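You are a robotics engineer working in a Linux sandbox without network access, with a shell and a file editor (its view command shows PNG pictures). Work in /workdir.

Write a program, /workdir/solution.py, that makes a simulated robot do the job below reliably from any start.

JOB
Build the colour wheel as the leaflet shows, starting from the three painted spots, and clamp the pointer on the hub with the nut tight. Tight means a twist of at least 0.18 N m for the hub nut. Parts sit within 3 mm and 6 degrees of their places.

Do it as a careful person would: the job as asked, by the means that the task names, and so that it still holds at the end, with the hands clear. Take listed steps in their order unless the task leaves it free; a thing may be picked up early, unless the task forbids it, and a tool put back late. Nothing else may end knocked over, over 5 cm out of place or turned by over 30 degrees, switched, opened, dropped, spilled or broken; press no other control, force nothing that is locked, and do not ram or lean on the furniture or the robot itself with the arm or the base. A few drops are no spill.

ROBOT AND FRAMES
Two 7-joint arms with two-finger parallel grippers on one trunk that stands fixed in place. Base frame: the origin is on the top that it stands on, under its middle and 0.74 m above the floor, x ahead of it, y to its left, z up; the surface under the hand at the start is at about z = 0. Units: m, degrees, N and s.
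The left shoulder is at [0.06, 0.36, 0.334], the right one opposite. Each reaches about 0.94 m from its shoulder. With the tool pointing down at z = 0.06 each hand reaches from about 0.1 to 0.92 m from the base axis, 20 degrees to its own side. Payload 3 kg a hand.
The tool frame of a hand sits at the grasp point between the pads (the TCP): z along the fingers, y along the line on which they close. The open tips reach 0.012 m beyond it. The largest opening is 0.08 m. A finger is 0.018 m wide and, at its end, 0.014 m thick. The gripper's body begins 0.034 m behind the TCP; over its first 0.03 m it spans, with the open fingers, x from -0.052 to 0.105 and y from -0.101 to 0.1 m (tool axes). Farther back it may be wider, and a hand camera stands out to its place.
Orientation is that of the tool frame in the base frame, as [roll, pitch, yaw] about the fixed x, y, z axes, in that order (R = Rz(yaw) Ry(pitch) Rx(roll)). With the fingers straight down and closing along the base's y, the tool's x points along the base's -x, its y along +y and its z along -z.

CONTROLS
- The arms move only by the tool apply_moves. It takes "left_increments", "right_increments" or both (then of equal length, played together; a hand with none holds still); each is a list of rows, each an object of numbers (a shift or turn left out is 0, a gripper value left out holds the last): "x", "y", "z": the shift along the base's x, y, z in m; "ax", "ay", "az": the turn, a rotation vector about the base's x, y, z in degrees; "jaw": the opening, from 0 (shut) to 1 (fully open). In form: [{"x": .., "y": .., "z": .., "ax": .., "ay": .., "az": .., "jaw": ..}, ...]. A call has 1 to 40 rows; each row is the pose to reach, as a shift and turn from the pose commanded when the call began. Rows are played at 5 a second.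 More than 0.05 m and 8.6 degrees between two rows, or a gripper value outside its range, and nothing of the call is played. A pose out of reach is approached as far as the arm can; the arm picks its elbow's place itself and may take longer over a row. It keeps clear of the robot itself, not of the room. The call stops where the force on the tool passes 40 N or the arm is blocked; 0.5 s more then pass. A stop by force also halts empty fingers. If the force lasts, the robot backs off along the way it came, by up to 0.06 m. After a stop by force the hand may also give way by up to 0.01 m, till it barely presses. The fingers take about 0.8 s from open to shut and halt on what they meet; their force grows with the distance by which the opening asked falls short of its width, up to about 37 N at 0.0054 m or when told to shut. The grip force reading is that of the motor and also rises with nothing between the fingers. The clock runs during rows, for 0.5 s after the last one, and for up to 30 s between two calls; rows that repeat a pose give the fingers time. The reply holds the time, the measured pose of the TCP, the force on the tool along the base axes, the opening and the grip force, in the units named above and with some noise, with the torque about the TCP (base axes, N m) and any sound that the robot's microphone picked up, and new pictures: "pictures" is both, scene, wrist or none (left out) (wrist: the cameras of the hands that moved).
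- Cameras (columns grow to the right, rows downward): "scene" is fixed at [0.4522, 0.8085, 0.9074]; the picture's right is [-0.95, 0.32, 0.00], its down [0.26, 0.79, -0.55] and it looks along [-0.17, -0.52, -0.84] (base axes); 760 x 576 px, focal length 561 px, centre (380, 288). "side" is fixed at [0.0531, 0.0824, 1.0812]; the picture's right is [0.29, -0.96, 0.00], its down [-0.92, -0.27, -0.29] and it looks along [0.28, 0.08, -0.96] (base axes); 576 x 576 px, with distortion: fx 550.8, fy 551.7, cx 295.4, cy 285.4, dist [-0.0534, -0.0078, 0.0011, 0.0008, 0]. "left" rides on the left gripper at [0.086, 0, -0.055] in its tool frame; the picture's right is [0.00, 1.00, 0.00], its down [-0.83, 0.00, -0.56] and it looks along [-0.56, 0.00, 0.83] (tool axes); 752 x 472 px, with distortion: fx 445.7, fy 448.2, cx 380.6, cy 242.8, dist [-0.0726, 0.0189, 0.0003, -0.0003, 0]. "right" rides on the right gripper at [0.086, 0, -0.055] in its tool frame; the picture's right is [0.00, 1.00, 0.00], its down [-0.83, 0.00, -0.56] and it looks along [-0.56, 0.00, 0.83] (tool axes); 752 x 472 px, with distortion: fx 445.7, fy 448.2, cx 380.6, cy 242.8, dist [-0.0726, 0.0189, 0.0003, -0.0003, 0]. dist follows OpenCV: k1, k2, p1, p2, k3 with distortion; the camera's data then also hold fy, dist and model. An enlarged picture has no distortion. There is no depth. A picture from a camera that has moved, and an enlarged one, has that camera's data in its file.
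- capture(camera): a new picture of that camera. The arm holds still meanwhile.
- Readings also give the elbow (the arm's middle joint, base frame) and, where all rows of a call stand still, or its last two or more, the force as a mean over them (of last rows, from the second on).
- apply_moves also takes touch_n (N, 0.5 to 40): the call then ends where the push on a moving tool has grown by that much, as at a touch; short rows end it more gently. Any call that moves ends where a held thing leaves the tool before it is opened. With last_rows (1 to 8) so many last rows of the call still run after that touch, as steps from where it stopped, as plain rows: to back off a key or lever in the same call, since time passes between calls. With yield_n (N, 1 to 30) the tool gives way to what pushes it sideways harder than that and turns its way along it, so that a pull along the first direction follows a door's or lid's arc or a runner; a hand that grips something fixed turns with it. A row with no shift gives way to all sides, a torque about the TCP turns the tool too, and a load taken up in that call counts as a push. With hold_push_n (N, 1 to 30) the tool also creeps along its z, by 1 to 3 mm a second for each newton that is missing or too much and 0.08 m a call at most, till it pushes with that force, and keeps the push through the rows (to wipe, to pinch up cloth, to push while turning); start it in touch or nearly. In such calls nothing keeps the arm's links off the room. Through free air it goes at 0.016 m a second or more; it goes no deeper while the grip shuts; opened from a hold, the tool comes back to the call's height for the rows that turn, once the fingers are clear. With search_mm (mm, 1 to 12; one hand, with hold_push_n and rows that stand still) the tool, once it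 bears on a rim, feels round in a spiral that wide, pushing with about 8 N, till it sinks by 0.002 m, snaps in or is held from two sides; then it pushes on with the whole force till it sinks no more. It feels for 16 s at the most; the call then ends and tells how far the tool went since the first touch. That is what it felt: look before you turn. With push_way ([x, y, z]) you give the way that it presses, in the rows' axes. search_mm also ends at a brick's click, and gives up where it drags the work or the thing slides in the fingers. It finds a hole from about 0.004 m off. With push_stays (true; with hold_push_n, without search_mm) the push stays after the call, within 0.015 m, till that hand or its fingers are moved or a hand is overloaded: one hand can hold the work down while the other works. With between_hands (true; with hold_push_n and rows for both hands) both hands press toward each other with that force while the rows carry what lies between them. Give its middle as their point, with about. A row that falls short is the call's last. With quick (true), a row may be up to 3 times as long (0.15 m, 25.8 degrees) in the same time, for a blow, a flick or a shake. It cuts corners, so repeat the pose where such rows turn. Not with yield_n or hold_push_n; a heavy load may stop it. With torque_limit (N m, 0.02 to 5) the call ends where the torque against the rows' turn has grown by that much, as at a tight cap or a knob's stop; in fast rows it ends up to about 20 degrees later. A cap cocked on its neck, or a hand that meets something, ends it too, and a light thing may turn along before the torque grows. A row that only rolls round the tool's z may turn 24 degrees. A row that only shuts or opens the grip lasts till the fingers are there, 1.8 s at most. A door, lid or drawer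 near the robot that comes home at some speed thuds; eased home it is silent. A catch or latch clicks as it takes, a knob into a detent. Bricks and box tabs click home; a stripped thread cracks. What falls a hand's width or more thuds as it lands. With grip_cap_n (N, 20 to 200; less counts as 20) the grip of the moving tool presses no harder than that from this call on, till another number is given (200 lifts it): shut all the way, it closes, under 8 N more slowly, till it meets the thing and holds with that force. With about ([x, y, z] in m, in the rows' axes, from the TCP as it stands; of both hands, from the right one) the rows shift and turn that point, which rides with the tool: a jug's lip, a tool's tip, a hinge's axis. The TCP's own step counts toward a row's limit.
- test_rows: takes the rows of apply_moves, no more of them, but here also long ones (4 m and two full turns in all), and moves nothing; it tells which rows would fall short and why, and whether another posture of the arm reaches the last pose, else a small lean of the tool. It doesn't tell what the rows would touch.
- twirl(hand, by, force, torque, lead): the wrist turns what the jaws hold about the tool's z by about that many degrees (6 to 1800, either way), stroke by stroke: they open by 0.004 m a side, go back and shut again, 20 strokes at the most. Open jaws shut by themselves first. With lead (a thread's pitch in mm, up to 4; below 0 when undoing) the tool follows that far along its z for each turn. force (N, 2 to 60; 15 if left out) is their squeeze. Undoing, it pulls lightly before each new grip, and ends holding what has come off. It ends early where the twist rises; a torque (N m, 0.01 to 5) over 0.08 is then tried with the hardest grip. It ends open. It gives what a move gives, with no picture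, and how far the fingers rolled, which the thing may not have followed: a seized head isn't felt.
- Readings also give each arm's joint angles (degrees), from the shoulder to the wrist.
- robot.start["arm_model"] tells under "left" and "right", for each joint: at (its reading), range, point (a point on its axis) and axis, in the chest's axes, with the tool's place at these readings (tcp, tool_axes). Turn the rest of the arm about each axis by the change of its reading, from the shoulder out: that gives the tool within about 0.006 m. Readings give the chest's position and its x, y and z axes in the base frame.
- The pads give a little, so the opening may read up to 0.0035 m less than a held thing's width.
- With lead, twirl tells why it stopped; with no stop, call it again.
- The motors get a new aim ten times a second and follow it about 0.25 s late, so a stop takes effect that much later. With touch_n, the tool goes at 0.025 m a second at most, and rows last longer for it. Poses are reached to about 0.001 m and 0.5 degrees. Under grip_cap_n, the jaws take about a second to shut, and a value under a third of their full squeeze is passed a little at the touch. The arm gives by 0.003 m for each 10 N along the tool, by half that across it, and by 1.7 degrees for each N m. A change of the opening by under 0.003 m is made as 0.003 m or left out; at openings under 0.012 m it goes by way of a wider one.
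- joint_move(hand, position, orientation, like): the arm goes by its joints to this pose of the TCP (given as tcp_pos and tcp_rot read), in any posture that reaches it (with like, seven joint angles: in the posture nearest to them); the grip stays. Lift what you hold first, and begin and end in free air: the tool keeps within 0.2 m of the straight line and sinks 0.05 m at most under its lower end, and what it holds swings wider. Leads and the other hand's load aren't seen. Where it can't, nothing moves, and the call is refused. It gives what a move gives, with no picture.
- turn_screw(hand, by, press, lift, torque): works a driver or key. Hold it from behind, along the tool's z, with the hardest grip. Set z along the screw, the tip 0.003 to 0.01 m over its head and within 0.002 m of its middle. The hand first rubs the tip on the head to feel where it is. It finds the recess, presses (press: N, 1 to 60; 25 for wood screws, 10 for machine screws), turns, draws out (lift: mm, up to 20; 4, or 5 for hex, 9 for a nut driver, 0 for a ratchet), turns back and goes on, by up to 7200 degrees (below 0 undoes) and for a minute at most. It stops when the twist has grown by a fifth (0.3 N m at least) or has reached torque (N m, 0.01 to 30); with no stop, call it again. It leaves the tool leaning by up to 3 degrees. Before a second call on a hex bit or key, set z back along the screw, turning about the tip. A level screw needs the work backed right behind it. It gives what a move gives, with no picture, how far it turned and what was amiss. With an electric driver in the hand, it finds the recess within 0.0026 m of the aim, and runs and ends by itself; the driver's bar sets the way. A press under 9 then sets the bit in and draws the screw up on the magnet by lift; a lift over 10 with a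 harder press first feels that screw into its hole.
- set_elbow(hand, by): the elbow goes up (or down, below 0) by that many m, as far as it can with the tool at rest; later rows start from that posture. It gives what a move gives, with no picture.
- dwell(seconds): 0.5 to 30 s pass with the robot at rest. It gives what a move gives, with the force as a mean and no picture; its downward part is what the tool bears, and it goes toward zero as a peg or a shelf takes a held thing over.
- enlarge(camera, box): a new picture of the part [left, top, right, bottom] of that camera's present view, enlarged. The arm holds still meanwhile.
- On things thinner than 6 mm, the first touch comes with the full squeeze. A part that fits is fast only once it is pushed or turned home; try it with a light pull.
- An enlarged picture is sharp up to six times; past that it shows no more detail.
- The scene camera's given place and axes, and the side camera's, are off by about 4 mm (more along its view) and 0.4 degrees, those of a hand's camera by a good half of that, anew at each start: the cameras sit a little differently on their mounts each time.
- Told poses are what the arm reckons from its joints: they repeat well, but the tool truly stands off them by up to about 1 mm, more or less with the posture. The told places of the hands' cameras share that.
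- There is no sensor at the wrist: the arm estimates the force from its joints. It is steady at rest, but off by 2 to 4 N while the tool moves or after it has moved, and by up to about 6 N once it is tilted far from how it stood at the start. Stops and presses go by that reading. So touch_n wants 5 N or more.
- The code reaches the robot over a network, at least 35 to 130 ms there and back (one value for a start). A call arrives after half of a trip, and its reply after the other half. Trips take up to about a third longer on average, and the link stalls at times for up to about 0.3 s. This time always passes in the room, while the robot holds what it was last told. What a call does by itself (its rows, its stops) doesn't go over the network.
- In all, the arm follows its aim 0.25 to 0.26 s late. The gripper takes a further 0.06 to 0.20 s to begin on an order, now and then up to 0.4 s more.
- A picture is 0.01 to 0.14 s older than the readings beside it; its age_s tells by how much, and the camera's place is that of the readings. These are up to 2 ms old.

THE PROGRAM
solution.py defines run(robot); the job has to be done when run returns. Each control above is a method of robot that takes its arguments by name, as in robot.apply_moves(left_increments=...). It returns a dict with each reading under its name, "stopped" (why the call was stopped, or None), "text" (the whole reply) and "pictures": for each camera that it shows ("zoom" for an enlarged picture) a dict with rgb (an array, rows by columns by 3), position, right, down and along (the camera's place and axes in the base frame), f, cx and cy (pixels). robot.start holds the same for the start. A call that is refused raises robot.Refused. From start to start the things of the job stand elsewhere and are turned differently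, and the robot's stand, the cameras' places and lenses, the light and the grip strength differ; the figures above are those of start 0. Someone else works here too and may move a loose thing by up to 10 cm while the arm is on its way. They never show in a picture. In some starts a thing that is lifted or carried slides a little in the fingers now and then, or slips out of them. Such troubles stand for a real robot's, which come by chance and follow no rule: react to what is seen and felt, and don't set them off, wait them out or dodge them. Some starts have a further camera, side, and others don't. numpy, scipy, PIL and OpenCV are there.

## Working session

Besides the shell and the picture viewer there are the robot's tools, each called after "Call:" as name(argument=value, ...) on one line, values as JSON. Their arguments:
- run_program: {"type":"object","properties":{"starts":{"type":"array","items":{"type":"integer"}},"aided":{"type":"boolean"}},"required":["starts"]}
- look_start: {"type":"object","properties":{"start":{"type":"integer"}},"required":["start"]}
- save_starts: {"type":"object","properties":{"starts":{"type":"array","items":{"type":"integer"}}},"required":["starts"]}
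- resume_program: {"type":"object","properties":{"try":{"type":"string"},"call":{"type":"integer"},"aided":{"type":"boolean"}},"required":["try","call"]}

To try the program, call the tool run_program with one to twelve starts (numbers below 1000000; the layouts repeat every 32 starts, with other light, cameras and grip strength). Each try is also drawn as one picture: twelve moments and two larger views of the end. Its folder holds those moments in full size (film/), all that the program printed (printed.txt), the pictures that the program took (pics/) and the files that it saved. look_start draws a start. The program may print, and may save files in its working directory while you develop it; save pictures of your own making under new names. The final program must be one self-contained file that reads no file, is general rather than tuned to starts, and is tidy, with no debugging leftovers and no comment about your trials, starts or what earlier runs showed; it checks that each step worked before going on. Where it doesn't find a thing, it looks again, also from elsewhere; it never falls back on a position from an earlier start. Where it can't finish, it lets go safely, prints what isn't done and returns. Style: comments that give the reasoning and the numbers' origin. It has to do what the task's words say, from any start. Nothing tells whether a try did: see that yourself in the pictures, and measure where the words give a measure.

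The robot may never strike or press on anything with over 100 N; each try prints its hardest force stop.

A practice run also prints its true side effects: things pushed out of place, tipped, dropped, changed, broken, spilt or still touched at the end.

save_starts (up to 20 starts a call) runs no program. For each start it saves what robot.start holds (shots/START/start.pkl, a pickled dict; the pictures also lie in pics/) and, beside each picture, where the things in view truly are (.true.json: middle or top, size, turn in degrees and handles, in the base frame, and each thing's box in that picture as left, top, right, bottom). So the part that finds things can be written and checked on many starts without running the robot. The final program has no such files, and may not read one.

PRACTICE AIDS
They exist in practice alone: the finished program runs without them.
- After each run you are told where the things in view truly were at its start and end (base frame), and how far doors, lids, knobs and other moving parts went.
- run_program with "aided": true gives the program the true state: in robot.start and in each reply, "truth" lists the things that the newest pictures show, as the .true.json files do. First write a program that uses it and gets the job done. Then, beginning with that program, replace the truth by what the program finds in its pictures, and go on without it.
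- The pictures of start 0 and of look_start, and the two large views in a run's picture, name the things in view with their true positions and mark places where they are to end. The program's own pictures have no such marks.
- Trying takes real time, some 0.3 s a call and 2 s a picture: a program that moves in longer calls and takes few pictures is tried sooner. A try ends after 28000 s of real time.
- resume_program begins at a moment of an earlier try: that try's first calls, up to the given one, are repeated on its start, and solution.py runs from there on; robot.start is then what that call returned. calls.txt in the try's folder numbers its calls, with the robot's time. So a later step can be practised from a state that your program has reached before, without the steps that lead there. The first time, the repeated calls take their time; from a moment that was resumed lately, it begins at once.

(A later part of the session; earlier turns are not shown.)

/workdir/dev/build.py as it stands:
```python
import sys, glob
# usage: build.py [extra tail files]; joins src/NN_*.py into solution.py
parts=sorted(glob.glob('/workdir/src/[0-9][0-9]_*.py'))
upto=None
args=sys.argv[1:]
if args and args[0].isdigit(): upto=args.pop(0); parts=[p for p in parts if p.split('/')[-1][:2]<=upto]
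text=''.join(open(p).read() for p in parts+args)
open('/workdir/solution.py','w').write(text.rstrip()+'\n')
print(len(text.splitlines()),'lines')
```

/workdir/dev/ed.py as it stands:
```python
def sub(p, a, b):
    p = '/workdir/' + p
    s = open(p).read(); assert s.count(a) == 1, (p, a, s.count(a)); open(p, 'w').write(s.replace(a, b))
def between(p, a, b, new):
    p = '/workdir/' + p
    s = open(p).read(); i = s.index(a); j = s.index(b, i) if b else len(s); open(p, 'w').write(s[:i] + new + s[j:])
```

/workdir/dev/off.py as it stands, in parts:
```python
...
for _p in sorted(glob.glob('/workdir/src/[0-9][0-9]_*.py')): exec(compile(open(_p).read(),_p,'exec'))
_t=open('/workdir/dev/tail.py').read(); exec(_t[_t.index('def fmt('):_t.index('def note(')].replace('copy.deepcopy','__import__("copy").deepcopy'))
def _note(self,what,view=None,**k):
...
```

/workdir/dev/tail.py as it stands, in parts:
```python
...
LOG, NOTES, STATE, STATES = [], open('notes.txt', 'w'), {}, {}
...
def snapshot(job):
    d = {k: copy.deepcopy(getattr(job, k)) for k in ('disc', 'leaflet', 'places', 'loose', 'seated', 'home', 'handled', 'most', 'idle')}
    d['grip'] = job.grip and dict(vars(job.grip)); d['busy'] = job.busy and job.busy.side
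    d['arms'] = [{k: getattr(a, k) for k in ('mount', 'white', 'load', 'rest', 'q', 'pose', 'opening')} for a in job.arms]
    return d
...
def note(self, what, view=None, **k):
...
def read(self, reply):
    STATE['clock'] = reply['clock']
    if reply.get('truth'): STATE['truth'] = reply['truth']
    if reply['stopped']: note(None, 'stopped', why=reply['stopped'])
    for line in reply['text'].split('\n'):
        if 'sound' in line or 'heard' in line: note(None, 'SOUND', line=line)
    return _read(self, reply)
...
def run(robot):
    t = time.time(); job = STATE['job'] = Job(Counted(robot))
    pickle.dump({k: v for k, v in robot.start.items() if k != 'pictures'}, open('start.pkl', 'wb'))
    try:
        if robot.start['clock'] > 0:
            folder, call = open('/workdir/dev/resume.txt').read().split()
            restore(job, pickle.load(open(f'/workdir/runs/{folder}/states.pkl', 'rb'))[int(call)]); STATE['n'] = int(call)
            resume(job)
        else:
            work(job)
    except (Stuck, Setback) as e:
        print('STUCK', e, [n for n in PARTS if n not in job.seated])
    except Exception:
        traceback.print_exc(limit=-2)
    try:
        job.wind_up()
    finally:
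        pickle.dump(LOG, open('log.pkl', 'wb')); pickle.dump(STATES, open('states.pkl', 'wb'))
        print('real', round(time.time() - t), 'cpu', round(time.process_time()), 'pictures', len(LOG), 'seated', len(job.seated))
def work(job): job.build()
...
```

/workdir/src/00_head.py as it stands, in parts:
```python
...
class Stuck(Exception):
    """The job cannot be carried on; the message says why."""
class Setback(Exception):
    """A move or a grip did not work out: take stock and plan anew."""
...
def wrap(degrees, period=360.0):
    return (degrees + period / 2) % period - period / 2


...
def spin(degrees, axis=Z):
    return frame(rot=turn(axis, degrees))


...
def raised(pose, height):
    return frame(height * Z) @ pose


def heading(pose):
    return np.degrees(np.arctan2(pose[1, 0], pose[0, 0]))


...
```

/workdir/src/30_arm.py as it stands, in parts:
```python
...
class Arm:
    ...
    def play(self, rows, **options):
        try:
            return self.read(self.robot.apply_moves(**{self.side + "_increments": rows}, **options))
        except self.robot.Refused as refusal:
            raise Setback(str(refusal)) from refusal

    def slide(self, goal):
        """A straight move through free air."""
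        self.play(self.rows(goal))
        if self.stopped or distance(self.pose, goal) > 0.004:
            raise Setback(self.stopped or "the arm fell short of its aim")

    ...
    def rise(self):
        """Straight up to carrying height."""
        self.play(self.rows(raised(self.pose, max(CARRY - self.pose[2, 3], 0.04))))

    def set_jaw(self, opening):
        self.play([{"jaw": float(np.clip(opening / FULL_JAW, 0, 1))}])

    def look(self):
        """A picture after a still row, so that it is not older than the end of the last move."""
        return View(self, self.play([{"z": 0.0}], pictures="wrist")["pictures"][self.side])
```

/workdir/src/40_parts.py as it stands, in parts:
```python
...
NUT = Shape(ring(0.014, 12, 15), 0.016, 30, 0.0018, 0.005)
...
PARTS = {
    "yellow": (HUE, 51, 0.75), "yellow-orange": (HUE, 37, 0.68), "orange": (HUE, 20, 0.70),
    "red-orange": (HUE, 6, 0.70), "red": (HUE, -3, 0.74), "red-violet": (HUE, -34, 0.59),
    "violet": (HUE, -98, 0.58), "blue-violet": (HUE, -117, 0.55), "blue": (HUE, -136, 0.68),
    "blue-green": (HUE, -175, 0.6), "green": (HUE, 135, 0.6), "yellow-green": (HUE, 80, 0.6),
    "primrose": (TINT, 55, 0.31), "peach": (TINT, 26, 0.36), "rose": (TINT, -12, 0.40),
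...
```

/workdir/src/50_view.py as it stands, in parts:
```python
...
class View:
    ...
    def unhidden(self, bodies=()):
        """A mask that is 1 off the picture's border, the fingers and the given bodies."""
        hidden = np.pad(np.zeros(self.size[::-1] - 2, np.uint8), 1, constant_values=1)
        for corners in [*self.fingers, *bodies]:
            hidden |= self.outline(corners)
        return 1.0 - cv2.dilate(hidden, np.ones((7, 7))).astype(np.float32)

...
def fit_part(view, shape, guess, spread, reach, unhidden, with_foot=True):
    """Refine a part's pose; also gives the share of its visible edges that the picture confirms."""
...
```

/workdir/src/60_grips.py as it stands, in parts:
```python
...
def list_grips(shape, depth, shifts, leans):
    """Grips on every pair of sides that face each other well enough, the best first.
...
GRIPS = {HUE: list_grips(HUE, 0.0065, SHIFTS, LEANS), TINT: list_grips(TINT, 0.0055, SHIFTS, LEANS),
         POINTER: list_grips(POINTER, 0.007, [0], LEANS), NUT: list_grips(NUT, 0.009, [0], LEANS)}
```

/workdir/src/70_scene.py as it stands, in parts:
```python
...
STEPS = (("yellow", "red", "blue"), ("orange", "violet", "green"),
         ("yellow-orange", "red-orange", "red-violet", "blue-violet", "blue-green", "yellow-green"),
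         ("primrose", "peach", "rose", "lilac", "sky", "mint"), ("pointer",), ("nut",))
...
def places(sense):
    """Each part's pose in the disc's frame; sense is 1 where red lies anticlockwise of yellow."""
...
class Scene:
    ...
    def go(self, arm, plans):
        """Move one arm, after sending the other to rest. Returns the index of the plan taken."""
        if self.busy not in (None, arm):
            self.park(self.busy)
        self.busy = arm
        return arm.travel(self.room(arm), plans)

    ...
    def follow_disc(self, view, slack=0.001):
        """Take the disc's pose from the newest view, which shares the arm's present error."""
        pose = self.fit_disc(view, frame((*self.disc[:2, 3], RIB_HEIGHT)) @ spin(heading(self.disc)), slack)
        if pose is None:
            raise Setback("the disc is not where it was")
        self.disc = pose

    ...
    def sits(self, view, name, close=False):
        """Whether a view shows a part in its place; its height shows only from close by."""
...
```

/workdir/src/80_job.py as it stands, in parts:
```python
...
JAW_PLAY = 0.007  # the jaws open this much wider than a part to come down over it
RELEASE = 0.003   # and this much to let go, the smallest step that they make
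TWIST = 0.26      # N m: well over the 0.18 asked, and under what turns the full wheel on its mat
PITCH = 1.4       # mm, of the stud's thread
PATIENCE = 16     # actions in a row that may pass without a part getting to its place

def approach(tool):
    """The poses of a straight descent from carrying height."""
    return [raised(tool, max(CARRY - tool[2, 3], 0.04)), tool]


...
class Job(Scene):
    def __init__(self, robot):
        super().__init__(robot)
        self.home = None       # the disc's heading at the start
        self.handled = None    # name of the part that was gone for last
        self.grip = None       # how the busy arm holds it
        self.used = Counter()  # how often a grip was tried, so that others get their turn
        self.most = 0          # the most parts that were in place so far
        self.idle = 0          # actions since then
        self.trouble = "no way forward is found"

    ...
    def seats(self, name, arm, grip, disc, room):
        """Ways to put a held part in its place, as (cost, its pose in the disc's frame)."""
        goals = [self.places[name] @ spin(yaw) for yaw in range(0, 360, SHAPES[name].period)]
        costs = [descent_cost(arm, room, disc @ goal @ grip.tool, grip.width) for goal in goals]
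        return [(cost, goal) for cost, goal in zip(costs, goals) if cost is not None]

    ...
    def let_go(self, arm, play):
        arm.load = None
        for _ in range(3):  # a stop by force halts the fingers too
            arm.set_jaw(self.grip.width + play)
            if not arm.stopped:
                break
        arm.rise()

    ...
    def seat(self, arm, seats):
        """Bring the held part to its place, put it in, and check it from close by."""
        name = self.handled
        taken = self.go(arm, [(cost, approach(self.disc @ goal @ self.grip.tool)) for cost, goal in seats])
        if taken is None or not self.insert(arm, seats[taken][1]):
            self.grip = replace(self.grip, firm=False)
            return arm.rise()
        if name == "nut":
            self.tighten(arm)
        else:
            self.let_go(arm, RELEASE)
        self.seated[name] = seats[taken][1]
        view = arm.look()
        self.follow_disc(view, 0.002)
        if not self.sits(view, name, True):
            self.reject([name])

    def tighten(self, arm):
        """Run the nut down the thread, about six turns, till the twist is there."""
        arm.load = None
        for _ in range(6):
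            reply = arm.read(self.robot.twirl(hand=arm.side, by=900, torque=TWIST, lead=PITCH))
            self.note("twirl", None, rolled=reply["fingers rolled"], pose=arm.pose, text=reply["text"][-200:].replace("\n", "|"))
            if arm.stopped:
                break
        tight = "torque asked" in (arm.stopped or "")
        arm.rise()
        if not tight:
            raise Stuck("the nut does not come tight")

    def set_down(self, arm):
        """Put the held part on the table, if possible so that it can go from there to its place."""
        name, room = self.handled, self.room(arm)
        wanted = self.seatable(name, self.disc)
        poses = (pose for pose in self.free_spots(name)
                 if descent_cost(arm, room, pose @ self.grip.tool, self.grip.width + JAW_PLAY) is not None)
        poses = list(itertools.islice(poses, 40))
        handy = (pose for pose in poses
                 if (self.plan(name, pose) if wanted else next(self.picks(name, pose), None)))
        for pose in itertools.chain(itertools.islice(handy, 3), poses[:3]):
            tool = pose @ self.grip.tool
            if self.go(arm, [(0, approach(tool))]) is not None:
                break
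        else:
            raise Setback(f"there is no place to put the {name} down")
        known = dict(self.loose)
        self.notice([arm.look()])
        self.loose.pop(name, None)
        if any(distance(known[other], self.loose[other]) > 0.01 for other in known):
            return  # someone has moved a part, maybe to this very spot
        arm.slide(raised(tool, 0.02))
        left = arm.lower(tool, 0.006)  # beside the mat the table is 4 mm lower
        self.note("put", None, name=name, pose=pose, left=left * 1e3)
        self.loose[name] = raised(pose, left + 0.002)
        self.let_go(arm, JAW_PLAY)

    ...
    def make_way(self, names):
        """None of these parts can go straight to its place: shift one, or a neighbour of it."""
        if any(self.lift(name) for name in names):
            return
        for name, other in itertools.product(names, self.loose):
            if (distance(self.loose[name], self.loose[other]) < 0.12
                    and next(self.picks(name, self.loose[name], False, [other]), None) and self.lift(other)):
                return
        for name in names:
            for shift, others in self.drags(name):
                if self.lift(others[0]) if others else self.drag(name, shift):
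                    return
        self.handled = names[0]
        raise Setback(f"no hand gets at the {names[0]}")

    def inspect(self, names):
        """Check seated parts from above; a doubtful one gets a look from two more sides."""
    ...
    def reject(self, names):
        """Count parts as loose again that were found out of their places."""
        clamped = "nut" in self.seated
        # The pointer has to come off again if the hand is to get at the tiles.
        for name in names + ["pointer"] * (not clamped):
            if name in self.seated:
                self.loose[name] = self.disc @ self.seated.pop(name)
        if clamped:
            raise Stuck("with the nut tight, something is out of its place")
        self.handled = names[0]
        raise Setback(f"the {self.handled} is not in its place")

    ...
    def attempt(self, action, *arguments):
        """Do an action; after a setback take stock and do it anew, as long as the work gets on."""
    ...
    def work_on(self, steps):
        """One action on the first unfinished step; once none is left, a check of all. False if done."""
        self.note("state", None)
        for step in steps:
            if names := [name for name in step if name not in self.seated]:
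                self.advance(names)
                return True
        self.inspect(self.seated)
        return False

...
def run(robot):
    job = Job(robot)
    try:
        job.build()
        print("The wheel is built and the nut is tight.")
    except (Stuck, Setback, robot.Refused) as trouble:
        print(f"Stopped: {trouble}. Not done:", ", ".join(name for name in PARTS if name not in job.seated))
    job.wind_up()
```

```bash
cd /workdir && cat > dev/e1.py <<'EOF'
exec(open('dev/ed.py').read())
J='src/80_job.py'
sub(J,'''TWIST = 0.26      # N m: well over the 0.18 asked, and under what turns the full wheel on its mat
PITCH = 1.4       # mm, of the stud's thread
''','''PITCH = 0.0014    # of the stud's thread
PRESS = 0.004     # the arm gives this much under some 12 N, which keep the wheel from turning along
TWIST = 0.5       # N m: the reading scatters by up to 0.3, so this much proves the 0.18 asked
''')
sub(J,'''        self.most = 0 ''','''        self.tight = False     # whether the nut has been found tight
        self.most = 0 ''')
between(J,'''        if name == "nut":
            self.tighten(arm)''','''    def set_down(self, arm):''','''        self.let_go(arm, RELEASE)
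        self.seated[name] = seats[taken][1]
        if name != "nut":
            view = arm.look()
            self.follow_disc(view, 0.002)
            if not self.sits(view, name, True):
                self.reject([name])

    def stroke(self, arm, tool, steps):
        """Grip the nut, press on it and turn it clockwise, step by step. True if it stands fast.

        Then the fingers slide round it, and its corners force them apart. To lift the jaws off
        a flat takes at least their 37 N times the flat's 7 mm, that is 0.26 N m.
        """
        width, fast = GRIPS[NUT][0].width, False
        arm.slide(tool)
        arm.play([{"jaw": 0.0}, {"z": -PRESS}])
        if abs(arm.opening - width) > 0.004:
            arm.set_jaw(width + JAW_PLAY)
            raise Setback("the fingers did not close on the nut")
        narrowest = arm.opening; seen = [arm.opening * 1e3]
        for step in steps:
            arm.play([{"az": -angle, "z": -angle / 360 * PITCH}
                      for angle in np.linspace(0, step, step // 8 + 2)[1:].tolist()], torque_limit=TWIST)
            narrowest = min(narrowest, arm.opening); seen.append(arm.opening * 1e3)
            fast = arm.opening > narrowest + 0.0009 or "torque" in (arm.stopped or "")
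            if fast or arm.stopped:
                break
        self.note("stroke", None, jaw=tuple(seen), fast=fast, off=(arm.pose - tool)[:3, 3] * 1e3, force=arm.force, q=arm.q)
        arm.set_jaw(width + JAW_PLAY)
        return fast

    def tighten(self):
        """Run the nut down its thread in half turns, and go on in small steps till it stands fast."""
        grip, self.handled = GRIPS[NUT][0], "nut"
        tools = [self.disc @ self.places["nut"] @ spin(yaw) @ grip.tool for yaw in range(0, 360, 30)]
        # The wrist needs room for half a turn, and for lining up with the nut's flats.
        plans = [(0, approach(tool) + [tool @ spin(roll) for roll in range(-15, 196, 30)]) for tool in tools]
        arms = sorted(self.arms, key=lambda arm: abs(np.linalg.norm(self.disc[:3, 3] - arm.chain.shoulder) - 0.6))
        arm = next((arm for arm in arms if self.go(arm, plans) is not None), None)
        if arm is None:
            raise Stuck("no hand can turn the nut")
        arm.set_jaw(grip.width + JAW_PLAY)
        view = arm.look()
        self.follow_disc(view, 0.002)
        goal = self.disc @ self.places["nut"]
        pose, quality = max((fit_part(view, NUT, raised(goal, height) @ spin(yaw),
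                                      (0.0005, 0.0005, 0.002, 0.5, 0.5, 5), 0.003, view.unhidden())
                             for height in (0, 0.0035, 0.007) for yaw in (0, 10, 20)), key=lambda fit: fit[1])
        self.note("nut", view, pose=pose, q=quality, goal=goal)
        if quality < 0.8:
            del self.seated["nut"]
            raise Setback("the nut is not on the stud")
        tool = goal @ spin(heading(pose) - heading(goal)) @ grip.tool
        tool = tool @ spin(NUT.period * round(wrap(heading(tool) - heading(arm.pose)) / NUT.period))
        left = pose[2, 3] - goal[2, 3]
        # The picture gives the height to 0.5 mm; the last loop allows for three more turns.
        while left > PITCH / 2 + 0.0005:
            left -= PITCH / 2 if not self.stroke(arm, raised(tool, left), [180]) else PITCH / 2
        self.tight = any(self.stroke(arm, raised(tool, max(left - k * PITCH / 4, 0)), [9] * 10) for k in range(12))
        arm.rise()
        view = arm.look()
        self.follow_disc(view, 0.002)
        if not (self.tight and self.sits(view, "nut", True)):
            self.tight = False
            raise Setback("the nut does not come tight on the pointer")

''')
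sub(J,'''            left -= PITCH / 2 if not self.stroke(arm, raised(tool, left), [180]) else PITCH / 2
''','''            self.stroke(arm, raised(tool, left), [180])
            left -= PITCH / 2
''')
between(J,'''        clamped = "nut" in self.seated''','''        self.handled = names[0]
        raise Setback(f"the {self.handled} is not in''','''        clamped = "nut" in self.seated
        # Unless it is clamped, the pointer comes off again, to let the hand get at the tiles.
        for name in names + ["pointer"] * (not clamped):
            if name in self.seated:
                self.loose[name] = self.disc @ self.seated.pop(name)
        if clamped and not self.seated.keys() >= {"pointer", "nut"}:
            raise Stuck("the pointer is clamped out of its place")
''')
sub(J,'''        self.inspect(self.seated)
        return False''','''        if "nut" in self.seated and not self.tight:
            self.tighten()
            return True
        self.inspect(self.seated)
        return False''')
sub(J,'''        print(f"Stopped: {trouble}. Not done:", ", ".join(name for name in PARTS if name not in job.seated))''','''        undone = [name for name in PARTS if name not in job.seated or name == "nut" and not job.tight]
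        print(f"Stopped: {trouble}. Not done:", ", ".join(undone))''')
sub('src/60_grips.py','list_grips(NUT, 0.009,','list_grips(NUT, 0.008,')
sub('dev/tail.py',"'handled', 'most'","'handled', 'tight', 'most'")
sub('dev/tail.py',"STATE['clock'] = reply['clock']","STATE['clock'] = reply['clock']; STATE['grip'] = max(STATE.get('grip', 0), reply[self.side + '_grip_force'])")
sub('dev/tail.py',"'seated', len(job.seated))","'seated', len(job.seated), 'tight', job.tight, 'grip', STATE.get('grip'))")
EOF
python3 dev/e1.py; cat > dev/x1.py <<'EOF'
def go_on(self):
    for count in (5, 6):
        while self.attempt(self.work_on, STEPS[4:count]):
            pass
Job.go_on = go_on
EOF
python3 dev/build.py dev/tail.py dev/x1.py; grep -n "def reject" -A16 src/80_job.py
```

```text
1843 lines
466:    def reject(self, names):
467-        """Count parts as loose again that were found out of their places."""
468-        clamped = "nut" in self.seated
469-        # Unless it is clamped, the pointer comes off again, to let the hand get at the tiles.
470-        for name in names + ["pointer"] * (not clamped):
471-            if name in self.seated:
472-                self.loose[name] = self.disc @ self.seated.pop(name)
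473-        if clamped and not self.seated.keys() >= {"pointer", "nut"}:
474-            raise Stuck("the pointer is clamped out of its place")
475-        self.handled = names[0]
476-        raise Setback(f"the {self.handled} is not in its place")
477-
478-    def take_stock(self):
479-        """After a setback: get clear, then find the disc and the part in question again."""
480-        arm = self.busy or self.arms[0]
481-        last = self.loose.get(self.handled, arm.pose)[:3, 3]
482-        if arm.pose[2, 3] < CARRY + 0.03:
```

Call:
run_program(starts=[1,8,20], aided=true)

```text
start 1: the program ran to its end; ended at 1087 s after 819 calls; force stops 0; side effects: none; picture: runs/033_start1/film.png
truly, at the start (base frame, m): colour wheel disc middle [0.355, 0.3, 0.028], turned -90.0 degrees; primrose tint tile middle [0.325, -0.148, 0.01], turned 75.0 degrees; peach tint tile middle [0.395, 0.003, 0.011], turned -90.0 degrees; rose tint tile middle [0.406, 0.627, 0.011], turned 151.0 degrees; lilac tint tile middle [0.206, -0.007, 0.011], turned -94.0 degrees; sky tint tile middle [0.363, 0.071, 0.011], turned -4.0 degrees; mint tint tile middle [0.376, 0.482, 0.011], turned 177.0 degrees; yellow hue tile middle [0.179, 0.503, 0.009], turned -5.0 degrees; yellow orange hue tile middle [0.285, 0.492, 0.011], turned 173.0 degrees; orange hue tile middle [0.315, 0.003, 0.011], turned -90.0 degrees; red orange hue tile middle [0.315, 0.689, 0.011], turned -90.0 degrees; red hue tile middle [0.471, -0.008, 0.011], turned -167.0 degrees; red violet hue tile middle [0.495, 0.728, 0.011], turned -18.0 degrees; violet hue tile middle [0.395, -0.089, 0.011], turned -90.0 degrees; blue violet hue tile middle [0.194, 0.591, 0.011], turned 130.0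 degrees; blue hue tile middle [0.213, -0.128, 0.011], turned 96.0 degrees
truly, at the end (base frame, m): colour wheel disc middle [0.378, 0.279, 0.028], turned -89.0 degrees; primrose tint tile middle [0.327, -0.151, 0.009], turned 71.0 degrees; peach tint tile middle [0.397, 0.002, 0.011], turned -90.0 degrees; rose tint tile middle [0.408, 0.626, 0.011], turned 151.0 degrees; lilac tint tile middle [0.208, -0.008, 0.011], turned -94.0 degrees; sky tint tile middle [0.365, 0.07, 0.011], turned -4.0 degrees; mint tint tile middle [0.378, 0.481, 0.011], turned 177.0 degrees; yellow hue tile middle [0.179, 0.502, 0.009], turned -6.0 degrees; yellow orange hue tile middle [0.287, 0.491, 0.011], turned 173.0 degrees; orange hue tile middle [0.317, 0.002, 0.011], turned -90.0 degrees; red orange hue tile middle [0.317, 0.688, 0.011], turned -90.0 degrees; red hue tile middle [0.473, -0.009, 0.011], turned -167.0 degrees; red violet hue tile middle [0.497, 0.727, 0.011], turned -18.0 degrees; violet hue tile middle [0.397, -0.09, 0.011], turned -90.0 degrees; blue violet hue tile middle [0.196, 0.59, 0.011], turned 130.0 degrees; blue hue tile middle [0.215, -0.129, 0.011], turned 96.0 degrees
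real 1381 cpu 127 pictures 48 seated 2 tight True grip 44.0

start 8: the program ran to its end; ended at 666 s after 109 calls; force stops 0; side effects: none; picture: runs/033_start8/film.png
truly, at the start (base frame, m): colour wheel disc middle [0.272, 0.208, 0.028], turned 90.0 degrees; primrose tint tile middle [0.265, -0.189, 0.011], turned -90.0 degrees; peach tint tile middle [0.379, -0.086, 0.011], turned 124.0 degrees; rose tint tile middle [0.345, 0.497, 0.011], turned -90.0 degrees; lilac tint tile middle [0.146, -0.087, 0.011], turned -150.0 degrees; sky tint tile middle [0.256, -0.034, 0.011], turned -153.0 degrees; mint tint tile middle [0.265, 0.405, 0.011], turned -90.0 degrees; yellow hue tile middle [0.197, 0.4, 0.011], turned 81.0 degrees; yellow orange hue tile middle [0.225, 0.511, 0.011], turned 164.0 degrees; orange hue tile middle [0.423, 0.001, 0.011], turned 156.0 degrees; red orange hue tile middle [0.308, 0.599, 0.011], turned -170.0 degrees; red hue tile middle [0.345, -0.005, 0.011], turned -90.0 degrees; red violet hue tile middle [0.345, 0.405, 0.011], turned -90.0 degrees; violet hue tile middle [0.39, -0.18, 0.011], turned -165.0 degrees; blue violet hue tile middle [0.132, 0.497, 0.01], turned 134.0 degrees; blue hue tile middle [0.184, -0.224, 0.011], turned 101.0 degrees
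truly, at the end (base frame, m): colour wheel disc middle [0.271, 0.208, 0.028], turned 91.0 degrees; primrose tint tile middle [0.265, -0.189, 0.011], turned -90.0 degrees; peach tint tile middle [0.379, -0.086, 0.011], turned 124.0 degrees; rose tint tile middle [0.345, 0.497, 0.011], turned -90.0 degrees; lilac tint tile middle [0.146, -0.087, 0.011], turned -150.0 degrees; sky tint tile middle [0.256, -0.034, 0.011], turned -153.0 degrees; mint tint tile middle [0.265, 0.405, 0.011], turned -90.0 degrees; yellow hue tile middle [0.197, 0.4, 0.011], turned 81.0 degrees; yellow orange hue tile middle [0.225, 0.511, 0.011], turned 164.0 degrees; orange hue tile middle [0.423, 0.001, 0.011], turned 156.0 degrees; red orange hue tile middle [0.308, 0.599, 0.011], turned -170.0 degrees; red hue tile middle [0.345, -0.005, 0.011], turned -90.0 degrees; red violet hue tile middle [0.345, 0.405, 0.011], turned -90.0 degrees; violet hue tile middle [0.39, -0.18, 0.011], turned -165.0 degrees; blue violet hue tile middle [0.132, 0.497, 0.01], turned 134.0 degrees; blue hue tile middle [0.184, -0.224, 0.011], turned 101.0 degrees
STUCK the disc is not to be seen ['yellow', 'yellow-orange', 'orange', 'red-orange', 'red', 'red-violet', 'violet', 'blue-violet', 'blue', 'blue-green', 'green', 'yellow-green', 'primrose', 'peach', 'rose', 'lilac', 'sky', 'mint']
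real 875 cpu 510 pictures 25 seated 2 tight False grip 29.5

start 20: the program ran to its end; ended at 946 s after 1147 calls; force stops 0; side effects: none; picture: runs/033_start20/film.png
truly, at the start (base frame, m): colour wheel disc middle [0.305, 0.3, 0.028], turned -90.0 degrees; primrose tint tile middle [0.265, -0.089, 0.011], turned -90.0 degrees; peach tint tile middle [0.362, 0.072, 0.011], turned 154.0 degrees; rose tint tile middle [0.363, 0.573, 0.011], turned 19.0 degrees; lilac tint tile middle [0.142, 0.024, 0.011], turned -122.0 degrees; sky tint tile middle [0.367, -0.137, 0.011], turned 64.0 degrees; mint tint tile middle [0.281, 0.502, 0.011], turned -152.0 degrees; yellow hue tile middle [0.167, 0.499, 0.011], turned -62.0 degrees; yellow orange hue tile middle [0.265, 0.597, 0.011], turned -90.0 degrees; orange hue tile middle [0.248, 0.03, 0.011], turned -41.0 degrees; red orange hue tile middle [0.265, 0.689, 0.011], turned -90.0 degrees; red hue tile middle [0.464, -0.053, 0.011], turned -51.0 degrees; red violet hue tile middle [0.178, 0.695, 0.011], turned 13.0 degrees; violet hue tile middle [0.351, -0.022, 0.011], turned -114.0 degrees; blue violet hue tile middle [0.338, 0.681, 0.011], turned 75.0 degrees; blue hue tile middle [0.169, -0.109, 0.011], turned -117.0 degrees
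truly, at the end (base frame, m): colour wheel disc middle [0.311, 0.287, 0.028], turned -91.0 degrees; primrose tint tile middle [0.267, -0.087, 0.011], turned -90.0 degrees; peach tint tile middle [0.364, 0.074, 0.011], turned 154.0 degrees; rose tint tile middle [0.365, 0.575, 0.011], turned 19.0 degrees; lilac tint tile middle [0.144, 0.026, 0.011], turned -122.0 degrees; sky tint tile middle [0.369, -0.135, 0.011], turned 64.0 degrees; mint tint tile middle [0.283, 0.504, 0.011], turned -152.0 degrees; yellow hue tile middle [0.169, 0.501, 0.011], turned -62.0 degrees; yellow orange hue tile middle [0.267, 0.599, 0.011], turned -90.0 degrees; orange hue tile middle [0.25, 0.032, 0.011], turned -41.0 degrees; red orange hue tile middle [0.267, 0.691, 0.011], turned -90.0 degrees; red hue tile middle [0.466, -0.051, 0.011], turned -51.0 degrees; red violet hue tile middle [0.18, 0.697, 0.011], turned 13.0 degrees; violet hue tile middle [0.353, -0.02, 0.011], turned -114.0 degrees; blue violet hue tile middle [0.34, 0.683, 0.011], turned 75.0 degrees; blue hue tile middle [0.171, -0.107, 0.011], turned -117.0 degrees
real 1105 cpu 66 pictures 44 seated 2 tight True grip 26.8
```

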